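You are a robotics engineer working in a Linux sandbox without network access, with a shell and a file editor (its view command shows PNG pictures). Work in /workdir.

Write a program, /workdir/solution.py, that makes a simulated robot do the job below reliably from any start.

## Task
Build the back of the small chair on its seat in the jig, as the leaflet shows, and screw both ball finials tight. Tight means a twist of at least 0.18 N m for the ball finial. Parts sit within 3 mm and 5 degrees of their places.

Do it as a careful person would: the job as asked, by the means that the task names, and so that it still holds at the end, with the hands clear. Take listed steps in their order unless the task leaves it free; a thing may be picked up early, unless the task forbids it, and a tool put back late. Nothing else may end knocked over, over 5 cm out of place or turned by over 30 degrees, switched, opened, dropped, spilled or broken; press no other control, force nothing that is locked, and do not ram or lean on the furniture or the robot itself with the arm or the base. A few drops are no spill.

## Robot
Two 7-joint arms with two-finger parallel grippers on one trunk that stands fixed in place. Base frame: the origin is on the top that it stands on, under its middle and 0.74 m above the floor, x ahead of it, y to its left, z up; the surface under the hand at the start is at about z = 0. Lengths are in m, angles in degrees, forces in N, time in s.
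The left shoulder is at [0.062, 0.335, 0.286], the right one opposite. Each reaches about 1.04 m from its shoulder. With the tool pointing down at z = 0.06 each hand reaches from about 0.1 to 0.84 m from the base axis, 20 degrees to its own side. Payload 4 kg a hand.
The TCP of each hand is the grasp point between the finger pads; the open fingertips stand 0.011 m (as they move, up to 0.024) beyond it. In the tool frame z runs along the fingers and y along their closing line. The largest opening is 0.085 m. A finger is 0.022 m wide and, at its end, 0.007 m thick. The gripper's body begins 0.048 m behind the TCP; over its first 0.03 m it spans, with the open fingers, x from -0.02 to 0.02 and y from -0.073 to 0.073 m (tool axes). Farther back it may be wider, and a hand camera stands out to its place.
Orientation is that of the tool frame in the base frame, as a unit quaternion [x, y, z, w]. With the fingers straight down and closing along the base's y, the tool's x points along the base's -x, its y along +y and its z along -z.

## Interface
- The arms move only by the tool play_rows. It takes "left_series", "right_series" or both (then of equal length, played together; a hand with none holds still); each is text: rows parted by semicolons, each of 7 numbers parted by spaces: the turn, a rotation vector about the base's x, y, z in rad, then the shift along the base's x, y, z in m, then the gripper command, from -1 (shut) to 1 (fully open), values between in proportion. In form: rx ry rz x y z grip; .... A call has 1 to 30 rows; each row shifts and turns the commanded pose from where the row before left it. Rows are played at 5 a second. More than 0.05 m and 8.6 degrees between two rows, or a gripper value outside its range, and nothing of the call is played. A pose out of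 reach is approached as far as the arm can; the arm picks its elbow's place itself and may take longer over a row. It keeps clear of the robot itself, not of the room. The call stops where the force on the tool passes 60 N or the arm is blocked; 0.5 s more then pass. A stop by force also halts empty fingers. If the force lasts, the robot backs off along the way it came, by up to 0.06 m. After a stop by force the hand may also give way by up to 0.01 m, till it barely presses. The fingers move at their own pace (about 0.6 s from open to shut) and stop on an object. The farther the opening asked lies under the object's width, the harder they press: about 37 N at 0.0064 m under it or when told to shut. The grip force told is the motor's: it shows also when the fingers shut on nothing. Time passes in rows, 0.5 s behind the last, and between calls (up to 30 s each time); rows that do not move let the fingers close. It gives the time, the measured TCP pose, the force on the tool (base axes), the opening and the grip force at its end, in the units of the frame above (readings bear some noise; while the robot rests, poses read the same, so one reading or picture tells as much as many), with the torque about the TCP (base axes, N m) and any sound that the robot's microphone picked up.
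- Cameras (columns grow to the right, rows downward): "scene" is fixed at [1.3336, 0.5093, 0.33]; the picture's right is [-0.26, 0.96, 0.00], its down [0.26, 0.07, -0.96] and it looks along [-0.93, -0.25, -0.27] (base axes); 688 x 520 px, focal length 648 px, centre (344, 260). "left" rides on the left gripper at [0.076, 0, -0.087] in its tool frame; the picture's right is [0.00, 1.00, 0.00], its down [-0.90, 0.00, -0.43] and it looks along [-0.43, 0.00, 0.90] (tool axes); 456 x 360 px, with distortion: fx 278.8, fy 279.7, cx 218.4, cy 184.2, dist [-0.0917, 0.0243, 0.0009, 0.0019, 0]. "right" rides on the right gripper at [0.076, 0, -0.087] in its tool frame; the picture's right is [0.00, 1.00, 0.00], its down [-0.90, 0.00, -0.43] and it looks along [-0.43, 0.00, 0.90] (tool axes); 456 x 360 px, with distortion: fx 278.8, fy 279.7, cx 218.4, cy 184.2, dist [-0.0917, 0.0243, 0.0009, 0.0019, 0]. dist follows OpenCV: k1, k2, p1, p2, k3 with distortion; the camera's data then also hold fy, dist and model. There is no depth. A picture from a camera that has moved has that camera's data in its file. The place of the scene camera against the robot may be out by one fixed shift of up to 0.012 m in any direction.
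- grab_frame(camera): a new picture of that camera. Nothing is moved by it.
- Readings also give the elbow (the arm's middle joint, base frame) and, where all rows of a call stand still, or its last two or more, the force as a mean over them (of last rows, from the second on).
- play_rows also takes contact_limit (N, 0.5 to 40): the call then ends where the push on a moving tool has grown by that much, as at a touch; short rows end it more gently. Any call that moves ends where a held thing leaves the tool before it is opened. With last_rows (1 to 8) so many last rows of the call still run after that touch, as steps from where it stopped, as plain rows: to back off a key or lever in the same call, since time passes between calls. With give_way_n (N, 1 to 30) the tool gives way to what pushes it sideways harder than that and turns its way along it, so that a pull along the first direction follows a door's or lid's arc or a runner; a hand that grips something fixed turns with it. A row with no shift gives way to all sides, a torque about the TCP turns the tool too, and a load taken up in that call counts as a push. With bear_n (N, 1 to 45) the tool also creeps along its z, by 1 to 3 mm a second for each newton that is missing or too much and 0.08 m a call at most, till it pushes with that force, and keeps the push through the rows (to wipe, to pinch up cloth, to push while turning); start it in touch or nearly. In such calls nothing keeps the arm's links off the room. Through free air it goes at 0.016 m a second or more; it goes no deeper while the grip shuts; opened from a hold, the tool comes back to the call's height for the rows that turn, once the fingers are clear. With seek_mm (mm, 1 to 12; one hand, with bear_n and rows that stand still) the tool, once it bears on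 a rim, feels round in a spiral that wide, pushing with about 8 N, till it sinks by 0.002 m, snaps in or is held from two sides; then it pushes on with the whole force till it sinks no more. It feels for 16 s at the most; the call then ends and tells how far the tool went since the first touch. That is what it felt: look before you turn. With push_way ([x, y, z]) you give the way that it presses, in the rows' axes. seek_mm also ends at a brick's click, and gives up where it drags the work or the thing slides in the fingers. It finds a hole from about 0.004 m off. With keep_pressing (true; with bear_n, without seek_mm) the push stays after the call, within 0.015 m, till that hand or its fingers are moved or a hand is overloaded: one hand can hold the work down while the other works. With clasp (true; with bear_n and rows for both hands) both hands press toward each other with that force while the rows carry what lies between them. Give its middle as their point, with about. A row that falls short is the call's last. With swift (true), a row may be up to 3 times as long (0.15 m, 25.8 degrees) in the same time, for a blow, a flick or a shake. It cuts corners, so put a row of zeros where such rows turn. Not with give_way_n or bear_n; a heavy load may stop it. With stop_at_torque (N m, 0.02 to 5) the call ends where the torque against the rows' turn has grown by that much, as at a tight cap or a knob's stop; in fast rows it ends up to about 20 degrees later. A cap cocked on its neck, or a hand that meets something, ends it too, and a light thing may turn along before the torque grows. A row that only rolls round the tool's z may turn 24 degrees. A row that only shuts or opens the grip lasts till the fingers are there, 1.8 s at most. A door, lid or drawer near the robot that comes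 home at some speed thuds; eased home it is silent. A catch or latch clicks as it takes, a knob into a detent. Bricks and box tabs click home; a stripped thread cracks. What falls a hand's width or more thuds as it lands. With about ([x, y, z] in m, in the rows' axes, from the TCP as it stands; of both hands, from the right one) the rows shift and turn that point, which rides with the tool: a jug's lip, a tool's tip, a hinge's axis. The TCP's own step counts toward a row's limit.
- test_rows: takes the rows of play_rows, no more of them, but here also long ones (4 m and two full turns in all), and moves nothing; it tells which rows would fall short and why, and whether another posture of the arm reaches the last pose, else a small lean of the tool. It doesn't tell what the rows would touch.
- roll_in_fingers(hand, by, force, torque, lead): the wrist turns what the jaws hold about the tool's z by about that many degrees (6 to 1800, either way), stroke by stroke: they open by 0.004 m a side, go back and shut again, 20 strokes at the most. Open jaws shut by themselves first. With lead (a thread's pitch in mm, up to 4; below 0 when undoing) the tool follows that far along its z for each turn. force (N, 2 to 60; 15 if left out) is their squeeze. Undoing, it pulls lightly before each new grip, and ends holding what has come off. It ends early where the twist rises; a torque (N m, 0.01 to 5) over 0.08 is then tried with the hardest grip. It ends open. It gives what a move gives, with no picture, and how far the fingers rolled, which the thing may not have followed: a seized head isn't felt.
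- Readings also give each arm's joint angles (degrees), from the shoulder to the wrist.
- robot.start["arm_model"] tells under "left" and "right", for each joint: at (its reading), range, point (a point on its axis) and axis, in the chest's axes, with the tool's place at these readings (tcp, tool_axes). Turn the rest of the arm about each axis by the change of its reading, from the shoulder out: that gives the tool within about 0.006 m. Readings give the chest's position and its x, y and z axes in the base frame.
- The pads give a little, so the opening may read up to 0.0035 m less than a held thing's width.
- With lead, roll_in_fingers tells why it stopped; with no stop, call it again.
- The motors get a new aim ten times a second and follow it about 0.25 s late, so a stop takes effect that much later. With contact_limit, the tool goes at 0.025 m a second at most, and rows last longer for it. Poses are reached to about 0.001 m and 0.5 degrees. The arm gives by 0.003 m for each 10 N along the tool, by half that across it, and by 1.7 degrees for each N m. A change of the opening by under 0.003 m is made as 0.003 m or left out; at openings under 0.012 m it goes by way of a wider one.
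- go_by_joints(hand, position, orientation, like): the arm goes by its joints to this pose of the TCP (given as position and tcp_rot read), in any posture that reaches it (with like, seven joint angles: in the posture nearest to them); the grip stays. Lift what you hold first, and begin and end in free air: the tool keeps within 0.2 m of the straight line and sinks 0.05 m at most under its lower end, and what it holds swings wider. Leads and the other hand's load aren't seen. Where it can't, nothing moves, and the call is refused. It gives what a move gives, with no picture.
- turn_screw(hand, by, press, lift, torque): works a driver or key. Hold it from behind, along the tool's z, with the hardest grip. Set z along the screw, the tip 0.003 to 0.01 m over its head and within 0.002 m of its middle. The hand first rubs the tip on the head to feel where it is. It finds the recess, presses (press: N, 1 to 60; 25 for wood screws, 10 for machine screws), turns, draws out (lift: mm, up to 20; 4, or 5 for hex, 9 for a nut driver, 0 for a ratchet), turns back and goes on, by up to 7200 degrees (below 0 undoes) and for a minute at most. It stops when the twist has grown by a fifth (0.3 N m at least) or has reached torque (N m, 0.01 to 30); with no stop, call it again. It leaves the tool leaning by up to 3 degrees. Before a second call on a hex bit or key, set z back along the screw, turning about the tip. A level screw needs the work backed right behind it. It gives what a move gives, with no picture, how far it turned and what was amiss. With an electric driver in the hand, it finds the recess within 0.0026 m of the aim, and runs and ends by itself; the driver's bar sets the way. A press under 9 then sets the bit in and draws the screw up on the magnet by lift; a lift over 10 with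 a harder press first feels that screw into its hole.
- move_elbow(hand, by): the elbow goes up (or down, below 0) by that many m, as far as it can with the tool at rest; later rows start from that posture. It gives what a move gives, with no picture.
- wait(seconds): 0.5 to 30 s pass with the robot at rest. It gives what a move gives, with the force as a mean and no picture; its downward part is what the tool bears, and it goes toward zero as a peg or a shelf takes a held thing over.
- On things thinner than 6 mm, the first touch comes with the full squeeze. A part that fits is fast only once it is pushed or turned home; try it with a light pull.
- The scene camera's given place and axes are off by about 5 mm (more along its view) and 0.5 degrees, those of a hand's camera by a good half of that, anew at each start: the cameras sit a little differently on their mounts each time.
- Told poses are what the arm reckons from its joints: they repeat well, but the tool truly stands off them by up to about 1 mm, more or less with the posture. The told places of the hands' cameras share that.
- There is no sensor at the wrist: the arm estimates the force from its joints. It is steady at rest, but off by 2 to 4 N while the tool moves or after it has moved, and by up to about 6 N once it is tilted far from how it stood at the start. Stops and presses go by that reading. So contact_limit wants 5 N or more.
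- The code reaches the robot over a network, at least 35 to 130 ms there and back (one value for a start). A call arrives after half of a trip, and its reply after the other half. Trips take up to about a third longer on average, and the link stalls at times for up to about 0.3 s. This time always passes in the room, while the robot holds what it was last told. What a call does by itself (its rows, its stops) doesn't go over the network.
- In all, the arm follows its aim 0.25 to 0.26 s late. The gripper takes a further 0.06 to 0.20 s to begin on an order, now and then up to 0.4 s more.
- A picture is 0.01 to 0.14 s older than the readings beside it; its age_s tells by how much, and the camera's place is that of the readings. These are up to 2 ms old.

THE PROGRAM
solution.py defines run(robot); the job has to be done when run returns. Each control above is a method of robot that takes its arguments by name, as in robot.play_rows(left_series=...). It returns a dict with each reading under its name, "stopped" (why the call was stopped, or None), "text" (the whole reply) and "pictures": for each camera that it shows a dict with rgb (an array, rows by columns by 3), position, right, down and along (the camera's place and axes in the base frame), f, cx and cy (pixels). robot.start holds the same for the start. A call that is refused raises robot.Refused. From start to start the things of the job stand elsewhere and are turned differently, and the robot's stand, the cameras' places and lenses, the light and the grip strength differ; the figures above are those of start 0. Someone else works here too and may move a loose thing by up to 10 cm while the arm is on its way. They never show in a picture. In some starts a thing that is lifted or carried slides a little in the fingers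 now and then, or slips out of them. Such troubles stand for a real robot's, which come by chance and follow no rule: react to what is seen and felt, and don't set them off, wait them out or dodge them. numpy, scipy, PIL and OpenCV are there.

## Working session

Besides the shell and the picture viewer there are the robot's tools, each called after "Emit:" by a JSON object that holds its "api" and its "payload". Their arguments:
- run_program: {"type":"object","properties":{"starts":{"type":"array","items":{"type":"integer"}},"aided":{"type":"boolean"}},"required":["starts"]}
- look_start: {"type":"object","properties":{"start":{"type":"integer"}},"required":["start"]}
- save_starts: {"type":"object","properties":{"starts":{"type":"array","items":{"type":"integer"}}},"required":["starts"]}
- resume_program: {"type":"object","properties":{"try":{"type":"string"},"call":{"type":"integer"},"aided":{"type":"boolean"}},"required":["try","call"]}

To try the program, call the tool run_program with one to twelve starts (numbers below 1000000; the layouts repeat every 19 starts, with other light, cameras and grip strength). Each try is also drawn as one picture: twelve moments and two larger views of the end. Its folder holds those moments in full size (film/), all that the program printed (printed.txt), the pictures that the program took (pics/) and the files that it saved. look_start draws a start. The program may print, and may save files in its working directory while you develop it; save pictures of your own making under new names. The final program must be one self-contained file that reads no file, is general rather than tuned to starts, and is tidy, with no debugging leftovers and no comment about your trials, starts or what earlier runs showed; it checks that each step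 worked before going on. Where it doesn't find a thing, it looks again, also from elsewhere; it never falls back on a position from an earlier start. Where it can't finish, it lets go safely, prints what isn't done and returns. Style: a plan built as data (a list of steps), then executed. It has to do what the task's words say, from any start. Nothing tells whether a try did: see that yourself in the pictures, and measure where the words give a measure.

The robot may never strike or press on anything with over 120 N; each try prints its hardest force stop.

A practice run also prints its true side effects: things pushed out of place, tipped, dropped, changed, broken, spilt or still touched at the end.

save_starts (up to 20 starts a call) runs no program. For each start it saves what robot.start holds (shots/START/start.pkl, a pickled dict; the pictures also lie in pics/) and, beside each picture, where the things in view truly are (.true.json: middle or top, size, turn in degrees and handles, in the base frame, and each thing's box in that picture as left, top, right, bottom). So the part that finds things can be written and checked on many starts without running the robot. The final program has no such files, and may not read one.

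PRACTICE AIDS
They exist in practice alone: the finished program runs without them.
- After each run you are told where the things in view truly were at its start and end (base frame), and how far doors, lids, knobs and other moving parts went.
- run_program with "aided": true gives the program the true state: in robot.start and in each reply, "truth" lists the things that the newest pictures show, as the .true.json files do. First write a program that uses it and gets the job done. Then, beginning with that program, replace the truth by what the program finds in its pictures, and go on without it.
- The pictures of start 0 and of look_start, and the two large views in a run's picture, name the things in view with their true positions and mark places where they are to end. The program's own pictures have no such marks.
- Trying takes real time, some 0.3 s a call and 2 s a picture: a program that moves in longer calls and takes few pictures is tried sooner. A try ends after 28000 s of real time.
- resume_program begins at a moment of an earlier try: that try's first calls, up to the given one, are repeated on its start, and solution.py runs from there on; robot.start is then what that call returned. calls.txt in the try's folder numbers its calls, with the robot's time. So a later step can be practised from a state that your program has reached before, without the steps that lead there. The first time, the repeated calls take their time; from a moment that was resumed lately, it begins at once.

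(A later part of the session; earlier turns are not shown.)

```bash
cd /workdir && wc -l src/*.py && cat src/00_head.py src/10_solid.py src/20_kit.py
```

```text
  109 src/00_head.py
  102 src/10_solid.py
  127 src/20_kit.py
  174 src/30_sight.py
  224 src/40_hand.py
  109 src/50_find.py
  117 src/60_grasp.py
  507 src/70_cell.py
   45 src/80_plan.py
 1514 total
"""Build the back of the small chair on its seat and screw both ball finials tight.

The left hand does the work. The right hand watches what it holds from the side, and helps to
turn over a rail that has fallen. Only the shapes of the kit are known beforehand: every place is
found by fitting their outlines to the pictures. Lengths are in m, angles in degrees, poses are
4 x 4 matrices in the base frame.
"""
import itertools
import math
from collections import namedtuple
from contextlib import contextmanager
from functools import lru_cache

import cv2
import numpy as np
from scipy import ndimage
from scipy.spatial import ConvexHull
from scipy.spatial.transform import Rotation

MM = 0.001
X, Y, Z = np.eye(3)


class Setback(Exception):
    """Something did not go as meant; the step may be tried again."""


# ---------------------------------------------------------------------------------- poses

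def shift(x=0.0, y=0.0, z=0.0):
    pose = np.eye(4)
    pose[:3, 3] = x, y, z
    return pose


def turn(axis, degrees=None):
    """A turn about an axis; without degrees, the axis is a rotation vector in rad."""
    vector = np.array(axis, float) * (1.0 if degrees is None else math.radians(degrees))
    pose = np.eye(4)
    pose[:3, :3] = cv2.Rodrigues(vector)[0]
    return pose


def frame(x, z, origin):
    """The pose with this z axis, and with its x axis as near to x as can be."""
    z = unit(z)
    y = unit(np.cross(z, x))
    pose = shift(*origin)
    pose[:3, :3] = np.column_stack([np.cross(y, z), y, z])
    return pose


def unit(vectors):
    vectors = np.asarray(vectors, float)
    return vectors / (np.linalg.norm(vectors, axis=-1, keepdims=True) + 1e-12)


def inverse(pose):
    back = np.eye(4)
    back[:3, :3] = pose[:3, :3].T
    back[:3, 3] = -pose[:3, :3].T @ pose[:3, 3]
    return back


def carry(pose, points):
    return np.asarray(points, float) @ pose[:3, :3].T + pose[:3, 3]


def turn_between(start, end):
    """The rotation vector (base axes, rad) that leads from one pose to another."""
    return Rotation.from_matrix(end[:3, :3] @ start[:3, :3].T).as_rotvec()


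def apart(first, second):
    """Distance and angle between two poses."""
    return (np.linalg.norm(first[:3, 3] - second[:3, 3]),
            math.degrees(np.linalg.norm(turn_between(first, second))))


def heading(degrees):
    return np.array([math.cos(math.radians(degrees)), math.sin(math.radians(degrees)), 0.0])


def azimuth(vector):
    return math.degrees(math.atan2(vector[1], vector[0]))


def raised(poses, height):
    poses = np.array(poses)
    poses[..., 2, 3] += height
    return poses


def between(start, end, step=0.04, angle=8.0, windings=0, least=1):
    """Poses on the straight way to end, with so many extra turns about their own z."""
    swing = unit(np.cross(start[:3, 2], end[:3, 2])) * math.acos(np.clip(start[:3, 2] @ end[:3, 2], -1, 1))
    left = inverse(turn(swing) @ start) @ end
    roll = math.atan2(left[1, 0], left[0, 0]) + windings * math.tau
    way = end[:3, 3] - start[:3, 3]
    count = max(least, math.ceil(np.linalg.norm(way) / step),
                math.ceil(math.degrees(math.hypot(roll, np.linalg.norm(swing))) / angle))
    poses = []
    for share in np.arange(1, count + 1) / count:
        pose = turn(swing * share) @ start @ turn(roll * share * Z)
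        pose[:3, 3] = start[:3, 3] + share * way
        poses.append(pose)
    return poses


# --------------------------------------------------------------------------------- shapes

class Solid:
    """A union of convex pieces, each given by its corners in mm, with the rims of its holes."""

    def __init__(self, pieces, holes=(), spacing=5.0):
        self.pieces = [np.asarray(piece, float) * MM for piece in pieces]
        self.spacing = spacing * MM
        planes, edges = [], []
        for corners in self.pieces:
            hull = ConvexHull(corners)
            planes.append(np.unique(hull.equations.round(6), axis=0))
            for face, (triangle, beside) in enumerate(zip(hull.simplices, hull.neighbors)):
                for corner, other in enumerate(beside):
                    normals = hull.equations[[face, other], :3]
                    if other > face and normals[0] @ normals[1] < 0.9999:
                        edges.append((*corners[np.delete(triangle, corner)], *normals))
        self.planes = np.vstack(planes)
        self.first_plane = np.cumsum([0] + [len(group) for group in planes[:-1]])
        self.corners = np.vstack(self.pieces)
        self.low, self.high = self.corners.min(0), self.corners.max(0)
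        self.middle = (self.low + self.high) / 2
        self.edges = self._sample(edges)
        self.rims = self._sample([(rim[i - 1] * MM, rim[i] * MM, facing, facing)
                                  for rim, facing in holes for i in range(len(rim))])
        points = np.vstack([self.corners, self.edges[:, 0]])
        cells = np.round(points / (0.7 * self.spacing))
        self.skin = points[np.unique(cells, axis=0, return_index=True)[1]]

    def _sample(self, edges):
        """Rows of (point, direction, the normals of the two faces) along the edges."""
        rows = []
        for start, end, *normals in edges:
            count = max(1, round(np.linalg.norm(end - start) / self.spacing))
            rows += [(start + (end - start) * (i + 0.5) / count, unit(end - start), *normals)
                     for i in range(count)]
        return np.array(rows, float).reshape(-1, 4, 3)

    def within(self, points, margin):
        """Which of these points lie within margin of the solid."""
        near = ((points > self.low - margin) & (points < self.high + margin)).all(1)
        heights = points[near] @ self.planes[:, :3].T + self.planes[:, 3]
        near[near] = (np.maximum.reduceat(heights, self.first_plane, axis=1) < margin).any(1)
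        return near

    def depth(self, eye, rays):
        """How many of its own lengths each ray from the eye runs before it meets the solid."""
        depths = np.full(len(rays), np.inf)
        with np.errstate(divide="ignore", invalid="ignore"):
            slabs = np.sort([(self.low - eye) / rays, (self.high - eye) / rays], axis=0)
            near = slabs[0].max(1) <= slabs[1].min(1)
            slope = rays[near] @ self.planes[:, :3].T
            reach = -(self.planes[:, :3] @ eye + self.planes[:, 3]) / slope
        enter = np.maximum.reduceat(np.where(slope < 0, reach, -np.inf), self.first_plane, axis=1)
        leave = np.minimum.reduceat(np.where(slope >= 0, reach, np.inf), self.first_plane, axis=1)
        depths[near] = np.where((enter < leave) & (enter > 0), enter, np.inf).min(1)
        return depths


class Room:
    """Things to keep clear of, each a solid with its pose."""

    def __init__(self, things):
        self.things = [(solid, inverse(pose), carry(pose, solid.skin)) for solid, pose in things]
        self.lows = np.array([carry(pose, solid.corners).min(0) for solid, pose in things])
        self.highs = np.array([carry(pose, solid.corners).max(0) for solid, pose in things])

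    def clear(self, solid, pose, margin):
        corners = carry(pose, solid.corners)
        close = (self.lows < corners.max(0) + margin) & (self.highs > corners.min(0) - margin)
        back = inverse(pose)
        return not any(other.within(carry(into_other @ pose, solid.skin), margin).any()
                       or solid.within(carry(back, skin), margin).any()
                       for other, into_other, skin in itertools.compress(self.things, close.all(1)))


def box(xs, ys, zs):
    return list(itertools.product(xs, ys, zs))


def ring(radius, z, x=0.0, sides=20):
    angles = (np.arange(sides) + 0.5) * math.tau / sides
    radius *= 2 / (1 + math.cos(math.pi / sides))
    return np.column_stack([x + radius * np.cos(angles), radius * np.sin(angles), np.full(sides, z)])


def turned(*profile, sides=20):
    """A convex piece that is round about z, from (height, radius) pairs."""
    return np.vstack([ring(radius, z, sides=sides) for z, radius in profile])


def board(thickness, *profile):
    """A convex piece of a flat board in the x-z plane, from (height, half width) pairs."""
    return [corner for z, half in profile
            for corner in box((-half, half), (-thickness / 2, thickness / 2), (z,))]


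def slot(x, y, length, width, z):
    return np.array([(x + i * length / 2, y + j * width / 2, z)
                     for i, j in ((-1, -1), (1, -1), (1, 1), (-1, 1))])


def hole(diameter, x, z, y=0.0):
    return ring(diameter / 2, z, x, sides=12) + (0, y, 0)


def place(x, y, z):
    return shift(x * MM, y * MM, z * MM)


def half_turns(count):
    return [turn(Z, 360 * i / count) for i in range(count)]


# A grip: a point on the part's middle line (mm), the closing line, the width there (mm), a cost.
Grip = namedtuple("Grip", "point across width cost")


class Kind:
    """A kind of part. Its z points up in the chair, from its foot; symmetry counts its like turns."""

    def __init__(self, name, solid, symmetry, grips):
        self.name, self.solid, self.grips = name, solid, [Grip(*grip) for grip in grips]
        self.alike = half_turns(symmetry)
        self.round = symmetry > 4
        self.size = solid.high - solid.low
        self.axis = np.eye(3)[np.argmax(self.size)]
        self.ends = solid.middle + np.outer((-0.5, 0.5), self.size * self.axis)
        faces = ConvexHull(solid.corners - solid.middle).equations
        plumb = -faces[:, :3] * faces[:, 3:]
        self.beds = faces[(plumb @ faces[:, :3].T + faces[:, 3]).max(1) < 1e-5, :3]  # the sides it can lie on


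POST = Kind("post", Solid([
    box((-7, 7), (-7, 7), (0, 18)),
    box((-12, 12), (-12, 12), (18, 52)),
    turned((52, 9), (193, 8)), turned((193, 6), (220, 6), (222, 4.5)),
    turned((222, 2.5), (233, 2.5), sides=8)], spacing=3), 4,
    [((0, 0, z), across, 16.5, cost + extra) for z, cost in ((182, 0), (150, 1), (110, 1), (75, 2))
     for across, extra in ((X, 0), (unit(X + Y), 1))])

SPINDLE = Kind("spindle", Solid([
    turned((0, 3.5), (2, 5), (12, 5)), turned((12, 7.5), (18, 7.5), (23, 6)),
    turned((23, 6), (29, 7), (47, 8.5), (100, 6)), turned((100, 6), (132, 6)),
    turned((132, 4.5), (139, 4.5), (143, 2.5))], spacing=2.5), 24,
    [((0, 0, 116), X, 12, 0), ((0, 0, 85), X, 14, 1.5), ((0, 0, 47), X, 17, 2)])

SPLAT = Kind("splat", Solid([
    board(8, (0, 18.5), (2, 20), (12, 20)), board(8, (12, 24), (16, 24), (25, 15.5)),
    board(8, (25, 15.5), (35, 14)), board(8, (35, 14), (60, 24.5), (78, 28), (97, 24), (110, 13)),
    board(8, (110, 13), (119, 13)), board(8, (119, 13), (128, 20), (132, 20)),
    board(8, (132, 15), (141, 15), (143, 13.5))], spacing=3), 2,
    [((0, 0, 111), Y, 8, 0), ((0, 0, 78), Y, 8, 1), ((0, 0, 78), X, 56, 1),
     ((0, 0, 130), X, 40, 2), ((0, 0, 14), X, 48, 3)])

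RAIL = Kind("lower rail", Solid(
    [box((-145, 145), (-15, 15), (0, 20))],
    [(hole(18.8, x, z), facing) for x in (-125, 125) for z, facing in ((20, Z), (0, -Z))]
    + [(hole(10.6, x, 20), Z) for x in (-88, -52, 52, 88)] + [(slot(0, 0, 40.8, 8.8, 20), Z)],
    spacing=4), 2,
    [((x, 0, 10), across, width, abs(x) / 30) for x in (0, -35, 35, -70, 70)
     for across, width in ((Y, 30), (Z, 20))])

CREST = Kind("crest rail", Solid(
    [box((-148, 148), (-11, 11), (0, 30)),
     [(x, y, 46 - 16 * (x / 98) ** 2) for x in range(-98, 99, 14) for y in (-11, 11)]],
    [(hole(12.8, x, z), facing) for x in (-125, 125) for z, facing in ((30, Z), (0, -Z))],
    spacing=4), 2,
    [((x, 0, 24), Y, 22, abs(x) / 30) for x in (0, -35, 35, -70, 70)] + [((0, 0, 23), Z, 46, 0)])

FINIAL = Kind("finial", Solid([
    turned((0, 10), (5, 10), (8, 7.3)), turned((8, 7.3), (14, 7.3)),
    turned(*[(24 - 13.6 * math.cos(a), 13.6 * math.sin(a)) for a in np.linspace(0.55, 2.95, 9)])],
    spacing=2), 24,
    [((0, 0, 24), X, 27, 0), ((0, 0, 19), Z, 37.5, 6)])

# The jig with the seat in it. Its x runs along the chair's back, its y from the front to the back.
SEAT_TOP = 37
SEAT = [(side * x, y, z) for side in (-1, 1) for z in (12, SEAT_TOP) for x, y in
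        [(146, 120), (150, 116)]
        + [(90 + 60 * math.cos(a), -60 - 60 * math.sin(a)) for a in np.linspace(0, math.pi / 2, 7)]]
MORTISES = [(slot(x, 95, 14.6, 14.6, SEAT_TOP), Z) for x in (-125, 125)]
JIG = Solid([box((-175, 175), (-145, 145), (0, 12)), SEAT]
            + [box((side * 150.5, side * 170.5), (-60, 100), (12, 24)) for side in (-1, 1)]
            + [box((-80, 80), (side * 120.5, side * 140.5), (12, 24)) for side in (-1, 1)],
            MORTISES, spacing=6)

RACK = Solid([box((-90, 90), (-95, 95), (0, 24))], spacing=4)
RACK_HOLES = ([(POST, place(x, 65, 6)) for x in (-35, 35)]
              + [(SPINDLE, place(x, 0, 12)) for x in (-66, -22, 22, 66)] + [(SPLAT, place(0, -70, 12))])

LEAFLET = Solid([box((-210, 210), (-96, -93), (0,)) + box((-210, 210), (44, 47), (265,)),
                 box((-210, 210), (-93, 96), (0, 2)),
                 box((-150, 150), (-90, 90), (2,)) + box((-150, 150), (10,), (200,))], spacing=8)
TABLE = Solid([box((-2000, 2000), (-2000, 2000), (-50, 0))], spacing=4000)
COLUMN = Solid([turned((0, 48), (350, 48), sides=10)], spacing=15)  # the foot of an arm
MAST = Solid([turned((0, 35), (900, 35), sides=10) + (-30, -15, 0)], spacing=15)
UNKNOWN = Solid([box((-2000, 2000), (-2000, 2000), (0, 270))], spacing=4000)  # before the first look


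# Points on the edges of the open pads in the tool frame, and the ways from their dark to their bright sides.
PAD_EDGES = np.hstack([np.array([np.linspace(start, end, 14)[1:-1] * MM, [way] * 12]) * (1, side, 1)
                       for side in (-1, 1) for start, end, way in (
                           ((10.7, 43.9, 11), (10.7, 43.9, -25.9), Y), ((10.7, 43.9, -25.9), (10.7, 48.9, -25.9), Z),
                           ((10.7, 42.6, 11), (-10.7, 42.6, 11), Z), ((-10.7, 42.6, 11), (-10.7, 42.6, -18), -X))])


def fingertip(width):
    """How far the fingertips stand beyond the TCP at this opening, both in mm."""
    return 24 - 13 * (max(width - 20, 0) / 65) ** 2


@lru_cache(maxsize=None)
def gripper(width):
    """A hand up to its wrist in the tool frame, at this opening in mm."""
    half, tip = width / 2, fingertip(width)
    finger = [box((-11, 11), (half, half + 7), (tip - 37, tip)),
              box((-13.5, 13.5), (half + 4, half + 12), (tip - 37, tip - 6))
              + box((-13.5, 13.5), (half + 22,), (tip - 32,)),
              box((-20, 20), (half + 4, half + 30), (tip - 39,))
              + box((-20, 20), (8,), (-55,)) + box((-20, 20), (8, 62 + width / 8), (-70, -92))]
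    pieces = [np.multiply(piece, (1, side, 1)) for piece in finger for side in (-1, 1)]
    return Solid(pieces + [box((-20, 20), (-30, 30), (-48,)) + box((-36, 36), (-38, 38), (-95,)),
                           box((-54, 0), (-19, 19), (-120, -80)),
                           box((30, 98), (-23, 23), (-118, -78)),
                           box((0, 84), (-46, 46), (-170, -133)),
                           turned((-355, 48), (-135, 48), (-100, 40), sides=10)], spacing=7)
```

```bash
cd /workdir && cat src/30_sight.py src/40_hand.py
```

```text
# ---------------------------------------------------------------------------------- sight

CAMERA = frame(Y, (-0.43, 0, 0.903), (0.076, 0, -0.0865))  # in the tool frame


class Mount:
    """A hand camera's faults: how far it sits from its told place, in its own axes, and its colour cast."""

    def __init__(self):
        self.error, self.cast = np.zeros(6), 0.0


def small_move(six):
    return shift(*six[:3]) @ turn(six[3:])


def covered(eye, points, things):
    """Which points are hidden from the eye by these things."""
    hidden = np.zeros(len(points), bool)
    for solid, pose in things:
        hidden |= solid.depth(carry(inverse(pose), eye), (points - eye) @ pose[:3, :3]) < 0.995
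    return hidden


class View:
    """A picture, freed of its distortion, with the hands as they stood when it was taken."""

    def __init__(self, picture, mount, tool, hands):
        self.lens = np.array([[picture["f"], 0, picture["cx"]],
                              [0, picture.get("fy", picture["f"]), picture["cy"]], [0, 0, 1.0]])
        self.height, self.width = picture["rgb"].shape[:2]
        source = cv2.initUndistortRectifyMap(self.lens, np.array(picture.get("dist", [0.0] * 5), float),
                                             None, self.lens, (self.width, self.height), cv2.CV_32FC1)
        self.rgb = cv2.remap(np.asarray(picture["rgb"], np.uint8), *source, cv2.INTER_CUBIC,
                             borderMode=cv2.BORDER_REPLICATE)
        red, green, blue = cv2.split(cv2.GaussianBlur(self.rgb.astype(np.float32), (0, 0), 0.7))
        self.warmth = (red - blue) / (red + blue + 20)
        self.light = np.log((red + green + blue) / 3 + 10)
        self.told = frame(picture["right"], picture["along"], carry(tool, CAMERA[:3, 3]))
        self.mount, self.hands = mount, hands

    @property
    def pose(self):
        return self.told @ small_move(self.mount.error)

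    @property
    def wood(self):
        return self.warmth > self.mount.cast + 0.085

    @property
    def blue(self):
        return self.warmth < self.mount.cast - 0.08

    def project(self, points):
        """Pixels of points, and whether they lie in the picture."""
        seen = carry(inverse(self.pose), points) @ self.lens.T
        pixels = seen[..., :2] / np.maximum(seen[..., 2:], 0.01)
        inside = (pixels > 3).all(-1) & (pixels < (self.width - 4, self.height - 4)).all(-1)
        return pixels, inside & (seen[..., 2] > 0.02)

    def mask(self, things, grow=0):
        """Where these things stand in the picture."""
        mask = np.zeros((self.height, self.width), np.uint8)
        for solid, pose in things:
            for piece in solid.pieces:
                corners = carry(pose, piece)
                if carry(inverse(self.pose), corners)[:, 2].min() > 0.01:
                    outline = cv2.convexHull(np.round(self.project(corners)[0]).astype(np.int32))
                    cv2.fillConvexPoly(mask, outline, 1)
        return cv2.dilate(mask, np.ones((2 * grow + 1,) * 2, np.uint8)) > 0

    def contour(self, solid, pose, others):
        """The visible points of a solid's outline and rims, with their outward ways in the picture."""
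        eye = carry(inverse(pose), self.pose[:3, 3])
        facing = np.einsum("nij,nj->ni", solid.edges[:, 2:], eye - solid.edges[:, 0]) > 0
        edges = solid.edges[facing[:, 0] != facing[:, 1]]
        rays = edges[:, 0] - eye
        out = unit(np.cross(edges[:, 1], rays))
        out *= np.sign((out * (edges[:, 2] + edges[:, 3])).sum(1, keepdims=True))
        free = solid.depth(eye, rays + 0.3 * MM * out) > 1 + 4 * MM / np.linalg.norm(rays, axis=1)
        rims = solid.rims[(solid.rims[:, 2] * unit(eye - solid.rims[:, 0])).sum(1) > 0.5]
        rims = rims[solid.depth(eye, rims[:, 0] - eye) > 0.99]
        points = np.vstack([edges[free, 0], rims[:, 0]])
        along = np.vstack([edges[free, 1], rims[:, 1]])
        out = np.vstack([out[free], np.cross(rims[:, 2], rims[:, 1])])
        pixels, inside = self.project(carry(pose, points))
        tangent = self.project(carry(pose, points + MM * along))[0] - pixels
        normals = unit(tangent) @ [[0, 1], [-1, 0]]
        outward = self.project(carry(pose, points + MM * out))[0] - pixels
        normals *= np.sign((normals * outward).sum(1, keepdims=True))
        keep = inside & ~covered(self.pose[:3, 3], carry(pose, points), [*others, *self.hands])
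        return points[keep], pixels[keep], normals[keep]

    def edges_near(self, pixels, normals, reach):
        """For each pixel: how far along its normal the likeliest edge lies, and how sharp that is."""
        steps = np.arange(-reach - 1, reach + 1.01, 0.5)
        spots = (pixels[:, None] + steps[:, None] * normals[:, None]).astype(np.float32)
        sideways = (normals @ [[0, 1], [-1, 0]])[:, None].astype(np.float32)
        slopes = []
        for image in (self.warmth, self.light):
            profile = sum(cv2.remap(image, spots + side * sideways, None, cv2.INTER_CUBIC,
                                    borderMode=cv2.BORDER_REPLICATE) for side in (-1, 0, 1)) / 3
            slopes.append(profile[:, 2:] - profile[:, :-2])
        sharp = np.maximum(-slopes[0], 0) + 0.3 * np.abs(slopes[1])
        before, here, after = sharp[:, :-2], sharp[:, 1:-1], sharp[:, 2:]
        steps = steps[2:-2]
        peaks = here * ((here >= before) & (here > after))
        best = np.argmax(peaks * np.exp(-(steps / reach) ** 2), axis=1)
        pick = np.arange(len(best)), best
        bend = np.minimum(before[pick] - 2 * here[pick] + after[pick], -1e-6)
        return steps[best] + np.clip(0.25 * (before[pick] - after[pick]) / bend, -0.5, 0.5), peaks[pick]


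Fit = namedtuple("Fit", "pose quality count")


def fit(views, solid, start, slack, others=(), about=None, reaches=(6, 4, 3, 2, 2), aim=False):
    """Move a solid till its outline lies on the edges in all views.

    slack tells how far it may be off (three lengths in mm, three angles) in the frame about.
    With aim, the turn of the views' camera on its mount is fitted along with it.
    """
    about = start @ shift(*solid.middle) if about is None else about
    local = inverse(about) @ start
    mount = views[0].mount
    sigma = np.r_[np.multiply(slack[:3], MM), np.radians(slack[3:]), [0.005 * aim] * 3] + 1e-7
    move, errors, sharpness = np.zeros(6), [], []
    for reach in reaches:
        matches = []
        for view in views:
            points, pixels, normals = view.contour(solid, about @ small_move(move) @ local, others)
            if len(points):
                offsets, sharp = view.edges_near(pixels, normals, reach)
                lines = np.column_stack([normals, -(normals * pixels).sum(1) - offsets]) @ view.lens
                matches.append((view, carry(local, points), lines, sharp))
        if not matches:
            return Fit(start, 0.0, 0)
        for _ in range(3):
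            stiffness = np.diag(sigma ** -2)
            pull = stiffness @ np.r_[move, mount.error[3:] * aim]
            errors, sharpness = [], []
            for view, points, lines, sharp in matches:
                into_camera = inverse(view.pose) @ about
                moved = carry(small_move(move), points)
                seen = carry(into_camera, moved)
                error = (lines * seen).sum(1) / seen[:, 2]
                by_camera = lines / seen[:, 2:]
                by_solid = by_camera @ into_camera[:3, :3]
                slope = np.hstack([by_solid, np.cross(moved - move[:3], by_solid), -np.cross(seen, by_camera)])
                weight = np.minimum(sharp / 0.06, 1) ** 2 / (1 + (error / (0.3 * reach)) ** 2) ** 2
                stiffness += slope.T @ (slope * weight[:, None])
                pull += slope.T @ (weight * error)
                errors.append(error)
                sharpness.append(sharp)
            step = np.linalg.solve(stiffness, pull)
            move -= step[:6]
            mount.error[3:] -= step[6:] * aim
    errors, sharpness = np.concatenate(errors), np.concatenate(sharpness)
    quality = np.mean(np.exp(-(errors / 1.2) ** 2) * np.clip(sharpness / 0.025, 0, 1))
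    return Fit(about @ small_move(move) @ local, float(quality), len(errors))


def calibrate(views, jig, slack):
    """Learn how a camera sits: its place from its open fingers, its turn from the jig, which is fitted too."""
    last, light = views[-1], np.mean([view.light for view in views], axis=0)
    tool = last.told @ inverse(CAMERA)
    for step in (1.5 * MM, 0.3 * MM, 0.1 * MM):
        offsets = step * np.array(box(*[range(-8, 9)] * 3))
        sides = carry(tool, [PAD_EDGES[0] + side * max(0.7 * step, 0.45 * MM) * PAD_EDGES[1] for side in (-1, 1)])
        dark, bright = (cv2.remap(light, last.project(side - offsets[:, None] @ last.pose[:3, :3].T)[0].astype(np.float32),
                                  None, cv2.INTER_LINEAR, borderMode=cv2.BORDER_REPLICATE) for side in sides)
        last.mount.error[:3] += offsets[np.argmax(np.tanh((bright - dark) / 0.3).mean(1))]
        found = fit(views, JIG, jig, slack, reaches=(9, 6, 4, 3, 2, 2), aim=True)
    return found
# ---------------------------------------------------------------------------------- hands

OPEN = 85
PITCH = 1.0  # of the studs' thread, in mm
FIRM, PROOF = 0.3, 0.2  # the twist that a finial is given, and the one that it is then tried with, in N m


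class Hand:
    """An arm with its gripper and its camera. Openings are in mm."""

    def __init__(self, robot, readings, side):
        self.robot, self.readings, self.side = robot, readings, side
        model = robot.start["arm_model"][side]
        _, shoulder, _, elbow, _, wrist, _ = np.array(model["point"])
        self.shoulder = shoulder + robot.start["chest position"]
        self.upper, self.fore, self.length = np.linalg.norm(
            np.diff([shoulder, elbow, wrist, model["tcp"]], axis=0), axis=1)
        self.stretch = self.upper + self.fore - 0.008
        self.senses = np.sign([model["axis"][0][2], np.dot(model["axis"][6], model["tool_axes"][2])])
        self.aim, self.opening = self.pose, OPEN
        self.mount = Mount()
        self.load = None

    def read(self, name):
        return np.array(self.readings[f"{self.side}_{name}"], float)

    @property
    def pose(self):
        return shift(*self.read("position")) @ turn(Rotation.from_quat(self.read("tcp_rot")).as_rotvec())

    @property
    def width(self):
        return float(self.read("width")) / MM

    @property
    def solid(self):
        return gripper(round(self.width))

    def wrist(self, poses):
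        return poses[..., :3, 3] - self.length * poses[..., :3, 2] - self.shoulder

    def wrist_angles(self, poses):
        """With the elbow up: how far the forearm is rolled, the wrist bent and the tool twisted."""
        wrist = self.wrist(poses)
        span = np.linalg.norm(wrist, axis=-1, keepdims=True)
        side = unit(np.cross(Z, wrist))
        ahead = np.minimum((self.upper ** 2 - self.fore ** 2 + span ** 2) / (2 * span), self.upper)
        elbow = ahead * unit(wrist) + np.sqrt(self.upper ** 2 - ahead ** 2) * np.cross(unit(wrist), side)
        forearm = unit(wrist - elbow)
        hinge = unit(np.cross(forearm, poses[..., :3, 2]))
        return np.degrees([np.arccos(np.clip((hinge * side).sum(-1), -1, 1)),
                           np.arccos(np.clip((forearm * poses[..., :3, 2]).sum(-1), -1, 1)),
                           np.arctan2(-(hinge * poses[..., :3, 0]).sum(-1), -(hinge * poses[..., :3, 1]).sum(-1))])

    def ease(self, poses, twist_limit=168):
        """How far inside its limits the arm is at these poses, in degrees or mm; below 0 out of reach."""
        wrist = self.wrist(poses)
        span, out = np.linalg.norm(wrist, axis=-1), np.linalg.norm(wrist[..., :2], axis=-1)
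        roll, bend, twist = self.wrist_angles(poses)
        return np.min([(self.stretch - span) / MM, (span - 0.26) / MM, (out - 0.14) / MM,
                       130 - roll, 110 - bend, bend - 12, twist_limit - np.abs(twist)], axis=0)

    def lifted(self, pose, level):
        """The pose raised toward this height, as far as the arm reaches."""
        heights = np.linspace(0, max(level - pose[2, 3], 0), 40)
        return raised(pose, heights[self.ease(raised([pose] * 40, heights), 180) >= 0].max(initial=0))

    def unwound(self, path):
        """Whether the last joint stays in its range on this way."""
        twists = np.degrees(np.unwrap(np.radians(self.wrist_angles(np.array([self.aim, *path]))[2])))
        twists += 360 * round((self.senses[1] * self.read("joint angles")[6] - twists[0]) / 360)
        return np.abs(twists).max() < max(174, abs(twists[0]) + 5) and abs(twists[-1]) < 180

    def series(self, poses):
        rows = [(*turn_between(start, end), *(end - start)[:3, 3], 2 * self.opening / OPEN - 1)
                for start, end in zip([self.aim, *poses], poses)]
        return {f"{self.side}_series": "; ".join(" ".join(f"{v:.6f}" for v in row) for row in rows)}

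    def reaches(self, path):
        sparse = path[::-math.ceil(len(path) / 30)][::-1]
        return f"{self.side} hand would fall short" not in self.robot.test_rows(**self.series(sparse))

    def call(self, control, **arguments):
        reply = getattr(self.robot, control)(**arguments)
        self.readings.update(reply)
        return reply

    def agree(self):
        """Bring the reckoned aim as near to the measured pose as the arm follows it."""
        pose = self.pose
        aim = turn(np.clip(turn_between(pose, self.aim), -0.007, 0.007)) @ pose
        aim[:3, 3] = np.clip(self.aim[:3, 3], pose[:3, 3] - 0.8 * MM, pose[:3, 3] + 0.8 * MM)
        self.aim = aim

    def play(self, poses, **options):
        """Go through these poses, one a row. Tells why the robot stopped, if it did."""
        stopped = None
        for first in range(0, len(poses), 30):
            stopped = self.call("play_rows", **self.series(poses[first:first + 30]), **options)["stopped"]
            self.aim = poses[first:first + 30][-1]
            if stopped:
                break
        self.agree()
        if self.load and self.width < 3:
            name = self.load.kind.name
            self.load.lose()
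            raise Setback(f"the {name} slipped out of the fingers")
        return stopped

    def follow(self, path):
        stopped = self.play(path)
        distance, angle = apart(self.pose, path[-1])
        if stopped or distance > 5 * MM or angle > 3:
            raise Setback(f"the {self.side} hand did not arrive: {stopped or 'out of reach'}")

    def move(self, goal, step=0.04):
        self.follow(between(self.aim, goal, step))

    def feel(self, goal, force, step=0.005):
        """Go gently toward the goal. Tells whether something was met on the way."""
        return bool(self.play(between(self.aim, goal, step), contact_limit=force))

    def settle(self, goal, point):
        """Work off what is left of the miss at a point of the tool; the arm takes whole mm."""
        for attempt in range(4):
            spin = turn_between(self.pose, goal)
            spin *= (np.abs(spin) > 0.006) * (attempt == 0)
            miss = carry(goal, point) - carry(self.pose, point)
            step = np.round(miss / (1.15 * MM)) * MM * (not spin.any())
            if not (spin.any() or step.any()):
                break
            aim = turn(spin) @ self.aim
            aim[:3, 3] = self.aim[:3, 3] + step
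            self.play(between(self.aim, aim))

    def jaws(self, opening):
        if opening != self.opening:
            self.opening = opening
            self.call("play_rows", **self.series([self.aim]))

    def screw(self):
        """Roll what stands between the fingers tight. Tells whether it then bears the proof twist."""
        for _ in range(5):
            reply = self.call("roll_in_fingers", hand=self.side, by=1800, force=15, lead=PITCH, torque=FIRM)
            self.aim = self.pose
            if reply["stopped"]:
                break
        self.jaws(0)
        return bool(self.play(between(self.aim, self.aim @ turn(Z, 24), angle=1.5), stop_at_torque=PROOF))

    def passes(self, room, poses, margin, sag=0.0):
        """Whether the hand, and its load even if that has slid down by sag, stay clear of the room."""
        return all(room.clear(self.solid, pose, margin) and (not self.load or not sag or all(
            room.clear(self.load.kind.solid, raised(pose @ self.load.local, -drop), margin)
            for drop in (0, sag))) for pose in poses)

    def sweep(self, start, end, windings):
        """Poses on the way from one to the other, in an arc round the shoulder."""
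        def swing(degrees):
            return shift(*self.shoulder) @ turn(Z, degrees) @ shift(*-self.shoulder)

        arc = azimuth(end[:3, 3] - self.shoulder) - azimuth(start[:3, 3] - self.shoulder)
        poses = between(start, swing(-arc) @ end, 0.02, 4.0, windings, 1 + int(abs(arc) / 2))
        return [swing(arc * (i + 1) / len(poses)) @ pose for i, pose in enumerate(poses)]

    def ways(self, goal, room):
        """Free ways to the goal, the lowest first: straight up, across and straight down."""
        start, step = self.aim, 0.024 if self.load else 0.048
        for level in np.arange(min(start[2, 3], goal[2, 3]), 0.6, 0.03):
            up, down = self.lifted(start, level), self.lifted(goal, level)
            for windings in (0, 1, -1):
                across = self.sweep(up, down, windings)
                if not self.unwound(across):
                    continue
                across = [self.lifted(pose, level) for pose in across]
                if self.passes(room, [up, down, *across], 12 * MM, 30 * MM):
                    stops = [up, *(across[:-1] if self.load else across[1:-1:2]), down]
                    path = [pose for leg in zip(stops, stops[1:]) for pose in between(*leg, step, 8.4)]
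                    yield [*between(start, up, step), up, *path, down, *between(down, goal, step)]

    def go(self, goal, room):
        """Take the first free way that the arm can follow. Tells whether there was one."""
        distance, angle = apart(self.pose, goal)
        if distance < 2 * MM and angle < 1:
            return True
        way = next(filter(self.reaches, itertools.islice(self.ways(goal, room), 3)), None)
        if way:
            self.follow(way)
        return bool(way)

    def home(self, bearing):
        return shift(*self.shoulder[:2], 0.44) @ turn(Z, bearing) @ shift(0.38) @ turn(X, 180)

    def unwind(self, room):
        """Go up high, and there by the joints to the posture with the elbow up."""
        bearing = azimuth(self.wrist(self.aim))
        home = self.home(bearing)
        if not self.go(home, room):
            self.play(between(self.aim, self.lifted(self.aim, 0.44)))
        self.call("go_by_joints", hand=self.side, position=home[:3, 3].tolist(),
                  orientation=Rotation.from_matrix(home[:3, :3]).as_quat().tolist(),
                  like=[float(self.senses[0] * bearing), 10, 0, 70, 0, 100, 0])
        self.aim = home
        self.agree()

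    def viewpoints(self, points, distance, room, things, earlier):
        """Poses from which the camera sees these points, and not as the earlier views did; the best first."""
        middle, options = points.mean(0), []
        sight = unit((-0.26, 0, 0.97))
        for bearing, tilt in itertools.product(range(0, 360, 30), (20, 0, -20, -45, -65)):
            pose = turn(Z, bearing) @ turn(Y, 180 - tilt)
            pose[:3, 3] = middle - pose[:3, :3] @ (CAMERA[:3, 3] + distance * sight)
            if self.ease(pose) < 3 or not self.passes(room, [pose], 25 * MM):
                continue
            eye = pose @ CAMERA
            seen = carry(inverse(eye), points)
            across, down = (seen[:, :2] / seen[:, 2:]).T
            shown = (abs(across) < 0.72) & (down > -0.6) & ((down < 0.14) | (abs(across) < 0.25))
            shown &= ~covered(eye[:3, 3], points, things)
            fresh = min([np.linalg.norm(unit(middle - eye[:3, 3]) - unit(middle - view.pose[:3, 3]))
                         for view in earlier] + [0.9])
            score = 2 * shown.mean() + fresh - apart(self.aim, pose)[1] / 900 - abs(tilt) / 400
            options.append((score, pose))
        return [pose for _, pose in sorted(options, key=lambda option: -option[0])]
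```

```bash
cd /workdir && cat src/50_find.py src/60_grasp.py src/80_plan.py
```

```text
# -------------------------------------------------------------------------------- finding

def lattice(middle, half, heights, cell):
    steps = np.arange(-half, half, cell)
    return np.stack(np.meshgrid(middle[0] + steps, middle[1] + steps, heights, indexing="ij"), -1)


def votes(views, rate, points, known=()):
    """How the views rate the pixels of these points, summed. What is known, or a hand, has no vote."""
    total = np.zeros(points.shape[:-1], np.float32)
    for view in views:
        pixels, inside = view.project(points)
        columns, rows = np.round(pixels[inside]).astype(int).T
        total[inside] += (rate(view) * ~view.mask([*known, *view.hands], 3))[rows, columns]
    return total


def find_table(views):
    """The space over the table, which is the hull of the largest blue patch."""
    views[0].mount.cast = np.percentile([view.warmth for view in views], 10) + 0.185
    points = lattice(np.mean([view.pose[:3, 3] for view in views], axis=0), 1.0, [0.0], 0.01)[:, :, 0]
    blue = votes(views, lambda view: 1.5 * view.blue - 0.5, points) > 0
    labels, _ = ndimage.label(ndimage.binary_closing(blue, iterations=2))
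    patch = points[labels == 1 + np.argmax(np.bincount(labels.ravel(), minlength=2)[1:])] / MM
    if len(patch) < 100:
        raise Setback("the table is not in view")
    return Solid([np.vstack([patch - 50 * Z, patch + 300 * Z])], spacing=1000)


def find_footprint(views, solid, height, shows, table, known):
    """The poses at which the footprint of a solid stands out best from the blue of the table."""
    cell = 5 * MM
    points = lattice(table.middle, max(table.high - table.middle), [height], cell)[:, :, 0]
    seen = np.clip(votes(views, lambda view: 1.0 * shows(view) - view.blue, points, known), -1, 1)
    seen *= table.within(points.reshape(-1, 3), 0).reshape(seen.shape)
    half = (solid.high - solid.low)[:2] / 2
    around = lattice((0, 0), cell * round(np.hypot(*half) / cell + 6), [0.0], cell)[:, :, 0]
    best = (-np.inf, None)
    for yaw in range(0, 180, 2):
        beyond = (np.abs(carry(turn(Z, -yaw), around)[..., :2]) - half).max(-1)
        core, rim = (beyond < 0) & (beyond > -0.04), (beyond > 0) & (beyond < 0.02)
        match = cv2.filter2D(seen, -1, core / core.sum() - rim / rim.sum(), borderType=cv2.BORDER_CONSTANT)
        x, y, _ = points[np.unravel_index(np.argmax(match), match.shape)]
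        best = max(best, (match.max(), shift(x, y) @ turn(Z, yaw)), key=lambda option: option[0])
    return [best[1] @ quarter for quarter in half_turns(4)]


def find_lumps(views, points, table, jig, known):
    """Clouds of the points at which the views agree on unknown wood, the largest first."""
    def rate(view):
        darker = cv2.morphologyEx(view.light, cv2.MORPH_BLACKHAT, np.ones((41, 41), np.uint8)) > 0.25
        on_jig = np.where(ndimage.binary_dilation(darker, iterations=3), 1.0, -0.6)
        return np.where(view.wood, np.where(view.mask([(JIG, jig)], 3), on_jig, 1.0), -1.5)

    filled = votes(views, rate, points, known) > 1.2
    filled[filled] = (table.within(points[filled], -5 * MM)
                      & ~JIG.within(carry(inverse(jig), points[filled]), 4 * MM))
    labels, count = ndimage.label(ndimage.binary_dilation(filled))
    lumps = [points[filled & (labels == label)] for label in range(1, count + 1)]
    return sorted((lump for lump in lumps if len(lump) > 8), key=len, reverse=True)[:8]


def likenesses(kind, pose):
    """The poses that take up much the same room: rolled about the long axis, or end for end."""
    middle = shift(*kind.solid.middle)
    rolls = [0] if kind.round else range(0, 360, 90) if kind.axis[0] else range(0, 360 // len(kind.alike), 45)
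    return [pose @ middle @ turn(X, flip) @ turn(kind.axis, roll) @ inverse(middle)
            for flip in ((0,) if kind.axis[0] else (0, 180)) for roll in rolls]


def poses_in(kind, lump):
    """The poses in which a part of this kind might make up a lump."""
    middle = lump.mean(0)
    along = np.linalg.svd(lump - middle, full_matrices=False)[2][0]
    low, high = np.percentile((lump - middle) @ along, (0.5, 99.5))
    spare = kind.size.max() - (high - low)
    if not -0.05 < spare < 0.6 * kind.size.max():
        return []
    if kind is FINIAL:
        lines = [(middle, direction) for direction in (Z, *map(heading, range(0, 180, 30)))]
    else:
        slides = (0, -spare / 2, spare / 2) if abs(spare) > 0.015 else (0,)
        lines = [(middle + along * ((low + high) / 2 + slide), along) for slide in slides]
    poses = []
    for centre, direction in lines:
        level = np.cross(Z + 0.01 * X, direction)
        pose = frame(direction, np.cross(direction, level), centre) if kind.axis[0] else frame(level, direction, centre)
        poses += likenesses(kind, pose @ shift(*-kind.solid.middle))
    return poses


def bedded(kind, pose):
    """The nearest pose in which a part lies flat on the table or the seat."""
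    sides = kind.beds @ pose[:3, :3].T
    middle = shift(*carry(pose, kind.solid.middle))
    flat = middle @ turn(np.cross(sides[np.argmin(sides[:, 2])], -Z)) @ inverse(middle) @ pose
    lowest = carry(flat, kind.solid.corners)[:, 2].min()
    return raised(flat, min(-lowest, SEAT_TOP * MM - lowest, key=abs))


def merit(found):
    return found.count * (found.quality - 0.45)


def best_fit(views, solid, guesses, slack, others, about=None, reaches=(9, 6, 4, 3, 2, 2)):
    return max((fit(views, solid, guess, slack, others, about, reaches) for guess in guesses),
               key=merit, default=Fit(None, 0.0, 0))


# --------------------------------------------------------------------------------- grasps

HOVER = 0.045  # how far over its grasp a hand stops for a last look

# Where on the pads a part is taken (tool x and z, in mm), and the cost of that.
PAD_SPOTS = [(0, 12, 0), (0, 17, 0.4), (-4, 16, 0.5), (4, 16, 0.5), (0, 20, 1), (-7, 20, 1.5), (7, 20, 1.5),
             (0, 21.5, 2), (-9, 22, 2.5), (9, 22, 2.5)]

Grasp = namedtuple("Grasp", "pose width cost")  # the tool's pose in the part's frame
Hold = namedtuple("Hold", "cost grasp pose opening lead")  # a grasp as it is used on a part at this pose


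@lru_cache(maxsize=None)
def grasps(kind):
    found = []
    for grip, side, tilt in itertools.product(kind.grips, (1, -1), range(0, 360, 15)):
        along = carry(turn(grip.across, tilt), X if grip.across[2] else Z)
        pose = frame(np.cross(side * grip.across, along), along, np.multiply(grip.point, MM))
        found += [Grasp(pose @ place(-x, 0, -z), round(grip.width), grip.cost + cost) for x, z, cost in PAD_SPOTS]
    return found


@lru_cache(maxsize=None)
def closes(kind, index):
    """Whether the pads alone touch the part in this grasp."""
    grasp = grasps(kind)[index]
    return Room([(kind.solid, shift())]).clear(gripper(grasp.width + 3), grasp.pose, 0)


class Stand:
    """The ways in which a hand, coming straight down, can hold a part at this pose.

    lead tells how far the part has to be lifted from there to be out of its hole, or off its posts.
    Poses of the tool near the shunned ones cost more.
    """

    def __init__(self, hand, kind, pose, things, shunned):
        room = Room(things)
        lead = next((rise for rise in range(250) if room.clear(kind.solid, raised(pose, rise * MM), -0.3 * MM)), 0)
        self.kind, self.lead = kind, lead * MM * (lead > 2)
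        self.room = Room([*things, (kind.solid, pose)])
        self.poses = pose @ np.array(kind.alike)
        self.tools = self.poses[:, None] @ np.array([grasp.pose for grasp in grasps(kind)])
        tilt = np.degrees(np.arccos(np.clip(-self.tools[..., 2, 2], -1, 1)))
        lean = np.degrees(np.arcsin(np.clip(np.abs(self.tools[..., 2, 1]), 0, 1)))
        fair = (tilt < 62) & (lean < 25)
        ease = np.minimum(*(hand.ease(raised(self.tools[fair], height)) for height in (0, self.lead + HOVER)))
        self.costs = np.full(tilt.shape, np.inf)
        self.costs[fair] = np.where(ease > 0, np.clip(1 - ease / 25, 0, 1), np.inf)
        self.costs += (tilt / 30) ** 2 + (lean / 8) ** 2 + [grasp.cost / 2 for grasp in grasps(kind)]
        for tool in shunned:
            self.costs += 5 * ((np.linalg.norm(self.tools[..., :3, 3] - tool[:3, 3], axis=-1) < 0.02)
                               & ((self.tools[..., :3, :3] * tool[:3, :3]).sum((-1, -2)) > 2.8))
        self.holds = {}

    def free(self, tool, width, opening, margin):
        shut = tool @ place(0, 0, fingertip(width) - fingertip(opening))
        return all(self.room.clear(gripper(opening), pose, margin) for pose in
                   [shut] + [raised(tool, height) for height in (0.012, 0.025, 0.05, 0.08, 0.12, 0.16, 0.2)])

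    def hold(self, index):
        """The best use of a grasp here, or None."""
        if index not in self.holds:
            grasp, best = grasps(self.kind)[index], None
            for which in np.argsort(self.costs[:, index]):
                cost, tool = self.costs[which, index], self.tools[which, index]
                if cost >= (best.cost if best else np.inf) or not closes(self.kind, index):
                    break
                wide, narrow = min(grasp.width + 22, OPEN), grasp.width + 9
                if not self.free(tool, grasp.width, narrow, 1.4 * MM):
                    continue
                roomy = self.free(tool, grasp.width, wide, 1.4 * MM)
                cost += 2 - roomy - (roomy and self.room.clear(gripper(wide), raised(tool, 6 * MM), 6 * MM))
                if not best or cost < best.cost:
                    best = Hold(cost, grasp, self.poses[which], wide if roomy else narrow, self.lead)
            self.holds[index] = best
        return self.holds[index]

    def ranked(self):
        """The holds that can be had here, the likeliest first."""
        bounds = self.costs.min(0)
        return filter(None, map(self.hold, np.argsort(bounds)[:np.isfinite(bounds).sum()]))


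Route = namedtuple("Route", "cost take give")
NO_ROUTE = Route(np.inf, None, None)


def route(start, goal, limit=np.inf):
    """The best grasp that serves at both stands, if it costs less than limit."""
    bounds, best = start.costs.min(0) + goal.costs.min(0), NO_ROUTE
    for index in np.argsort(bounds):
        if bounds[index] >= min(best.cost, limit):
            break
        take = start.hold(index)
        give = take and goal.hold(index)
        if give and take.cost + give.cost < min(best.cost, limit):
            best = Route(take.cost + give.cost, take, give)
    return best


def laid_flat(kind, pose):
    """The turn in which a part lies on the long side that is lowest now."""
    sides = [sign * axis for axis in np.eye(3) for sign in (1, -1) if not axis @ kind.axis]
    up = max(sides, key=lambda side: pose[2, :3] @ side)
    return inverse(frame(kind.axis, up, (0, 0, 0)))


def meetings(giver, taker, first, second, spots):
    """Poses of a part at which both hands hold it in these grasps from above, the easiest first."""
    slant = inverse(frame(X + Y, -(first.pose[:3, 2] + second.pose[:3, 2]), (0, 0, 0)))
    poses = np.array([shift(*spot) @ yaw @ slant for spot in spots for yaw in half_turns(24)])
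    ease = np.min([hand.ease(poses @ grasp.pose @ shift(z=-back)) for back in (0, 0.07)
                   for hand, grasp in ((giver, first), (taker, second))], axis=0)
    return poses[np.argsort(-ease)[:np.count_nonzero(ease > 5)]]


# ------------------------------------------------------------------------------- the plan

Step = namedtuple("Step", "title action arguments")

# A part's spot is that of its foot in the jig's frame; for a finial, its thread's length follows. All in mm.
PLAN = [
    Step("find the jig and the parts", Cell.survey, ()),
    Step("first post", Cell.build, (POST, (125, 95, 19))),
    Step("second post", Cell.build, (POST, (-125, 95, 19))),
    Step("lower rail", Cell.build, (RAIL, (0, 95, 71))),
    Step("first spindle", Cell.build, (SPINDLE, (88, 95, 79))),
    Step("second spindle", Cell.build, (SPINDLE, (52, 95, 79))),
    Step("third spindle", Cell.build, (SPINDLE, (-52, 95, 79))),
    Step("fourth spindle", Cell.build, (SPINDLE, (-88, 95, 79))),
    Step("splat", Cell.build, (SPLAT, (0, 95, 79))),
    Step("crest rail", Cell.build, (CREST, (0, 95, 212))),
    Step("first finial", Cell.screw_on, (FINIAL, (125, 95, 242), 6)),
    Step("second finial", Cell.screw_on, (FINIAL, (-125, 95, 242), 6)),
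    Step("look the back over", Cell.check, ()),
]
ATTEMPTS = 8


def carry_out(cell, step):
    for _ in range(ATTEMPTS):
        try:
            cell.let_go()
            step.action(cell, *step.arguments)
            print(f"done: {step.title}")
            return True
        except (Setback, cell.robot.Refused) as setback:
            print(f"{step.title}: {setback}")
    return False


def run(robot):
    cell = Cell(robot)
    left_over = list(itertools.dropwhile(lambda step: carry_out(cell, step), PLAN))
    if left_over:
        print("not done:", ", ".join(step.title for step in left_over))
    try:
        cell.let_go()
        cell.travel(cell.right, cell.wayside)
    except (Setback, robot.Refused) as setback:
        print(f"clearing the hands: {setback}")
```

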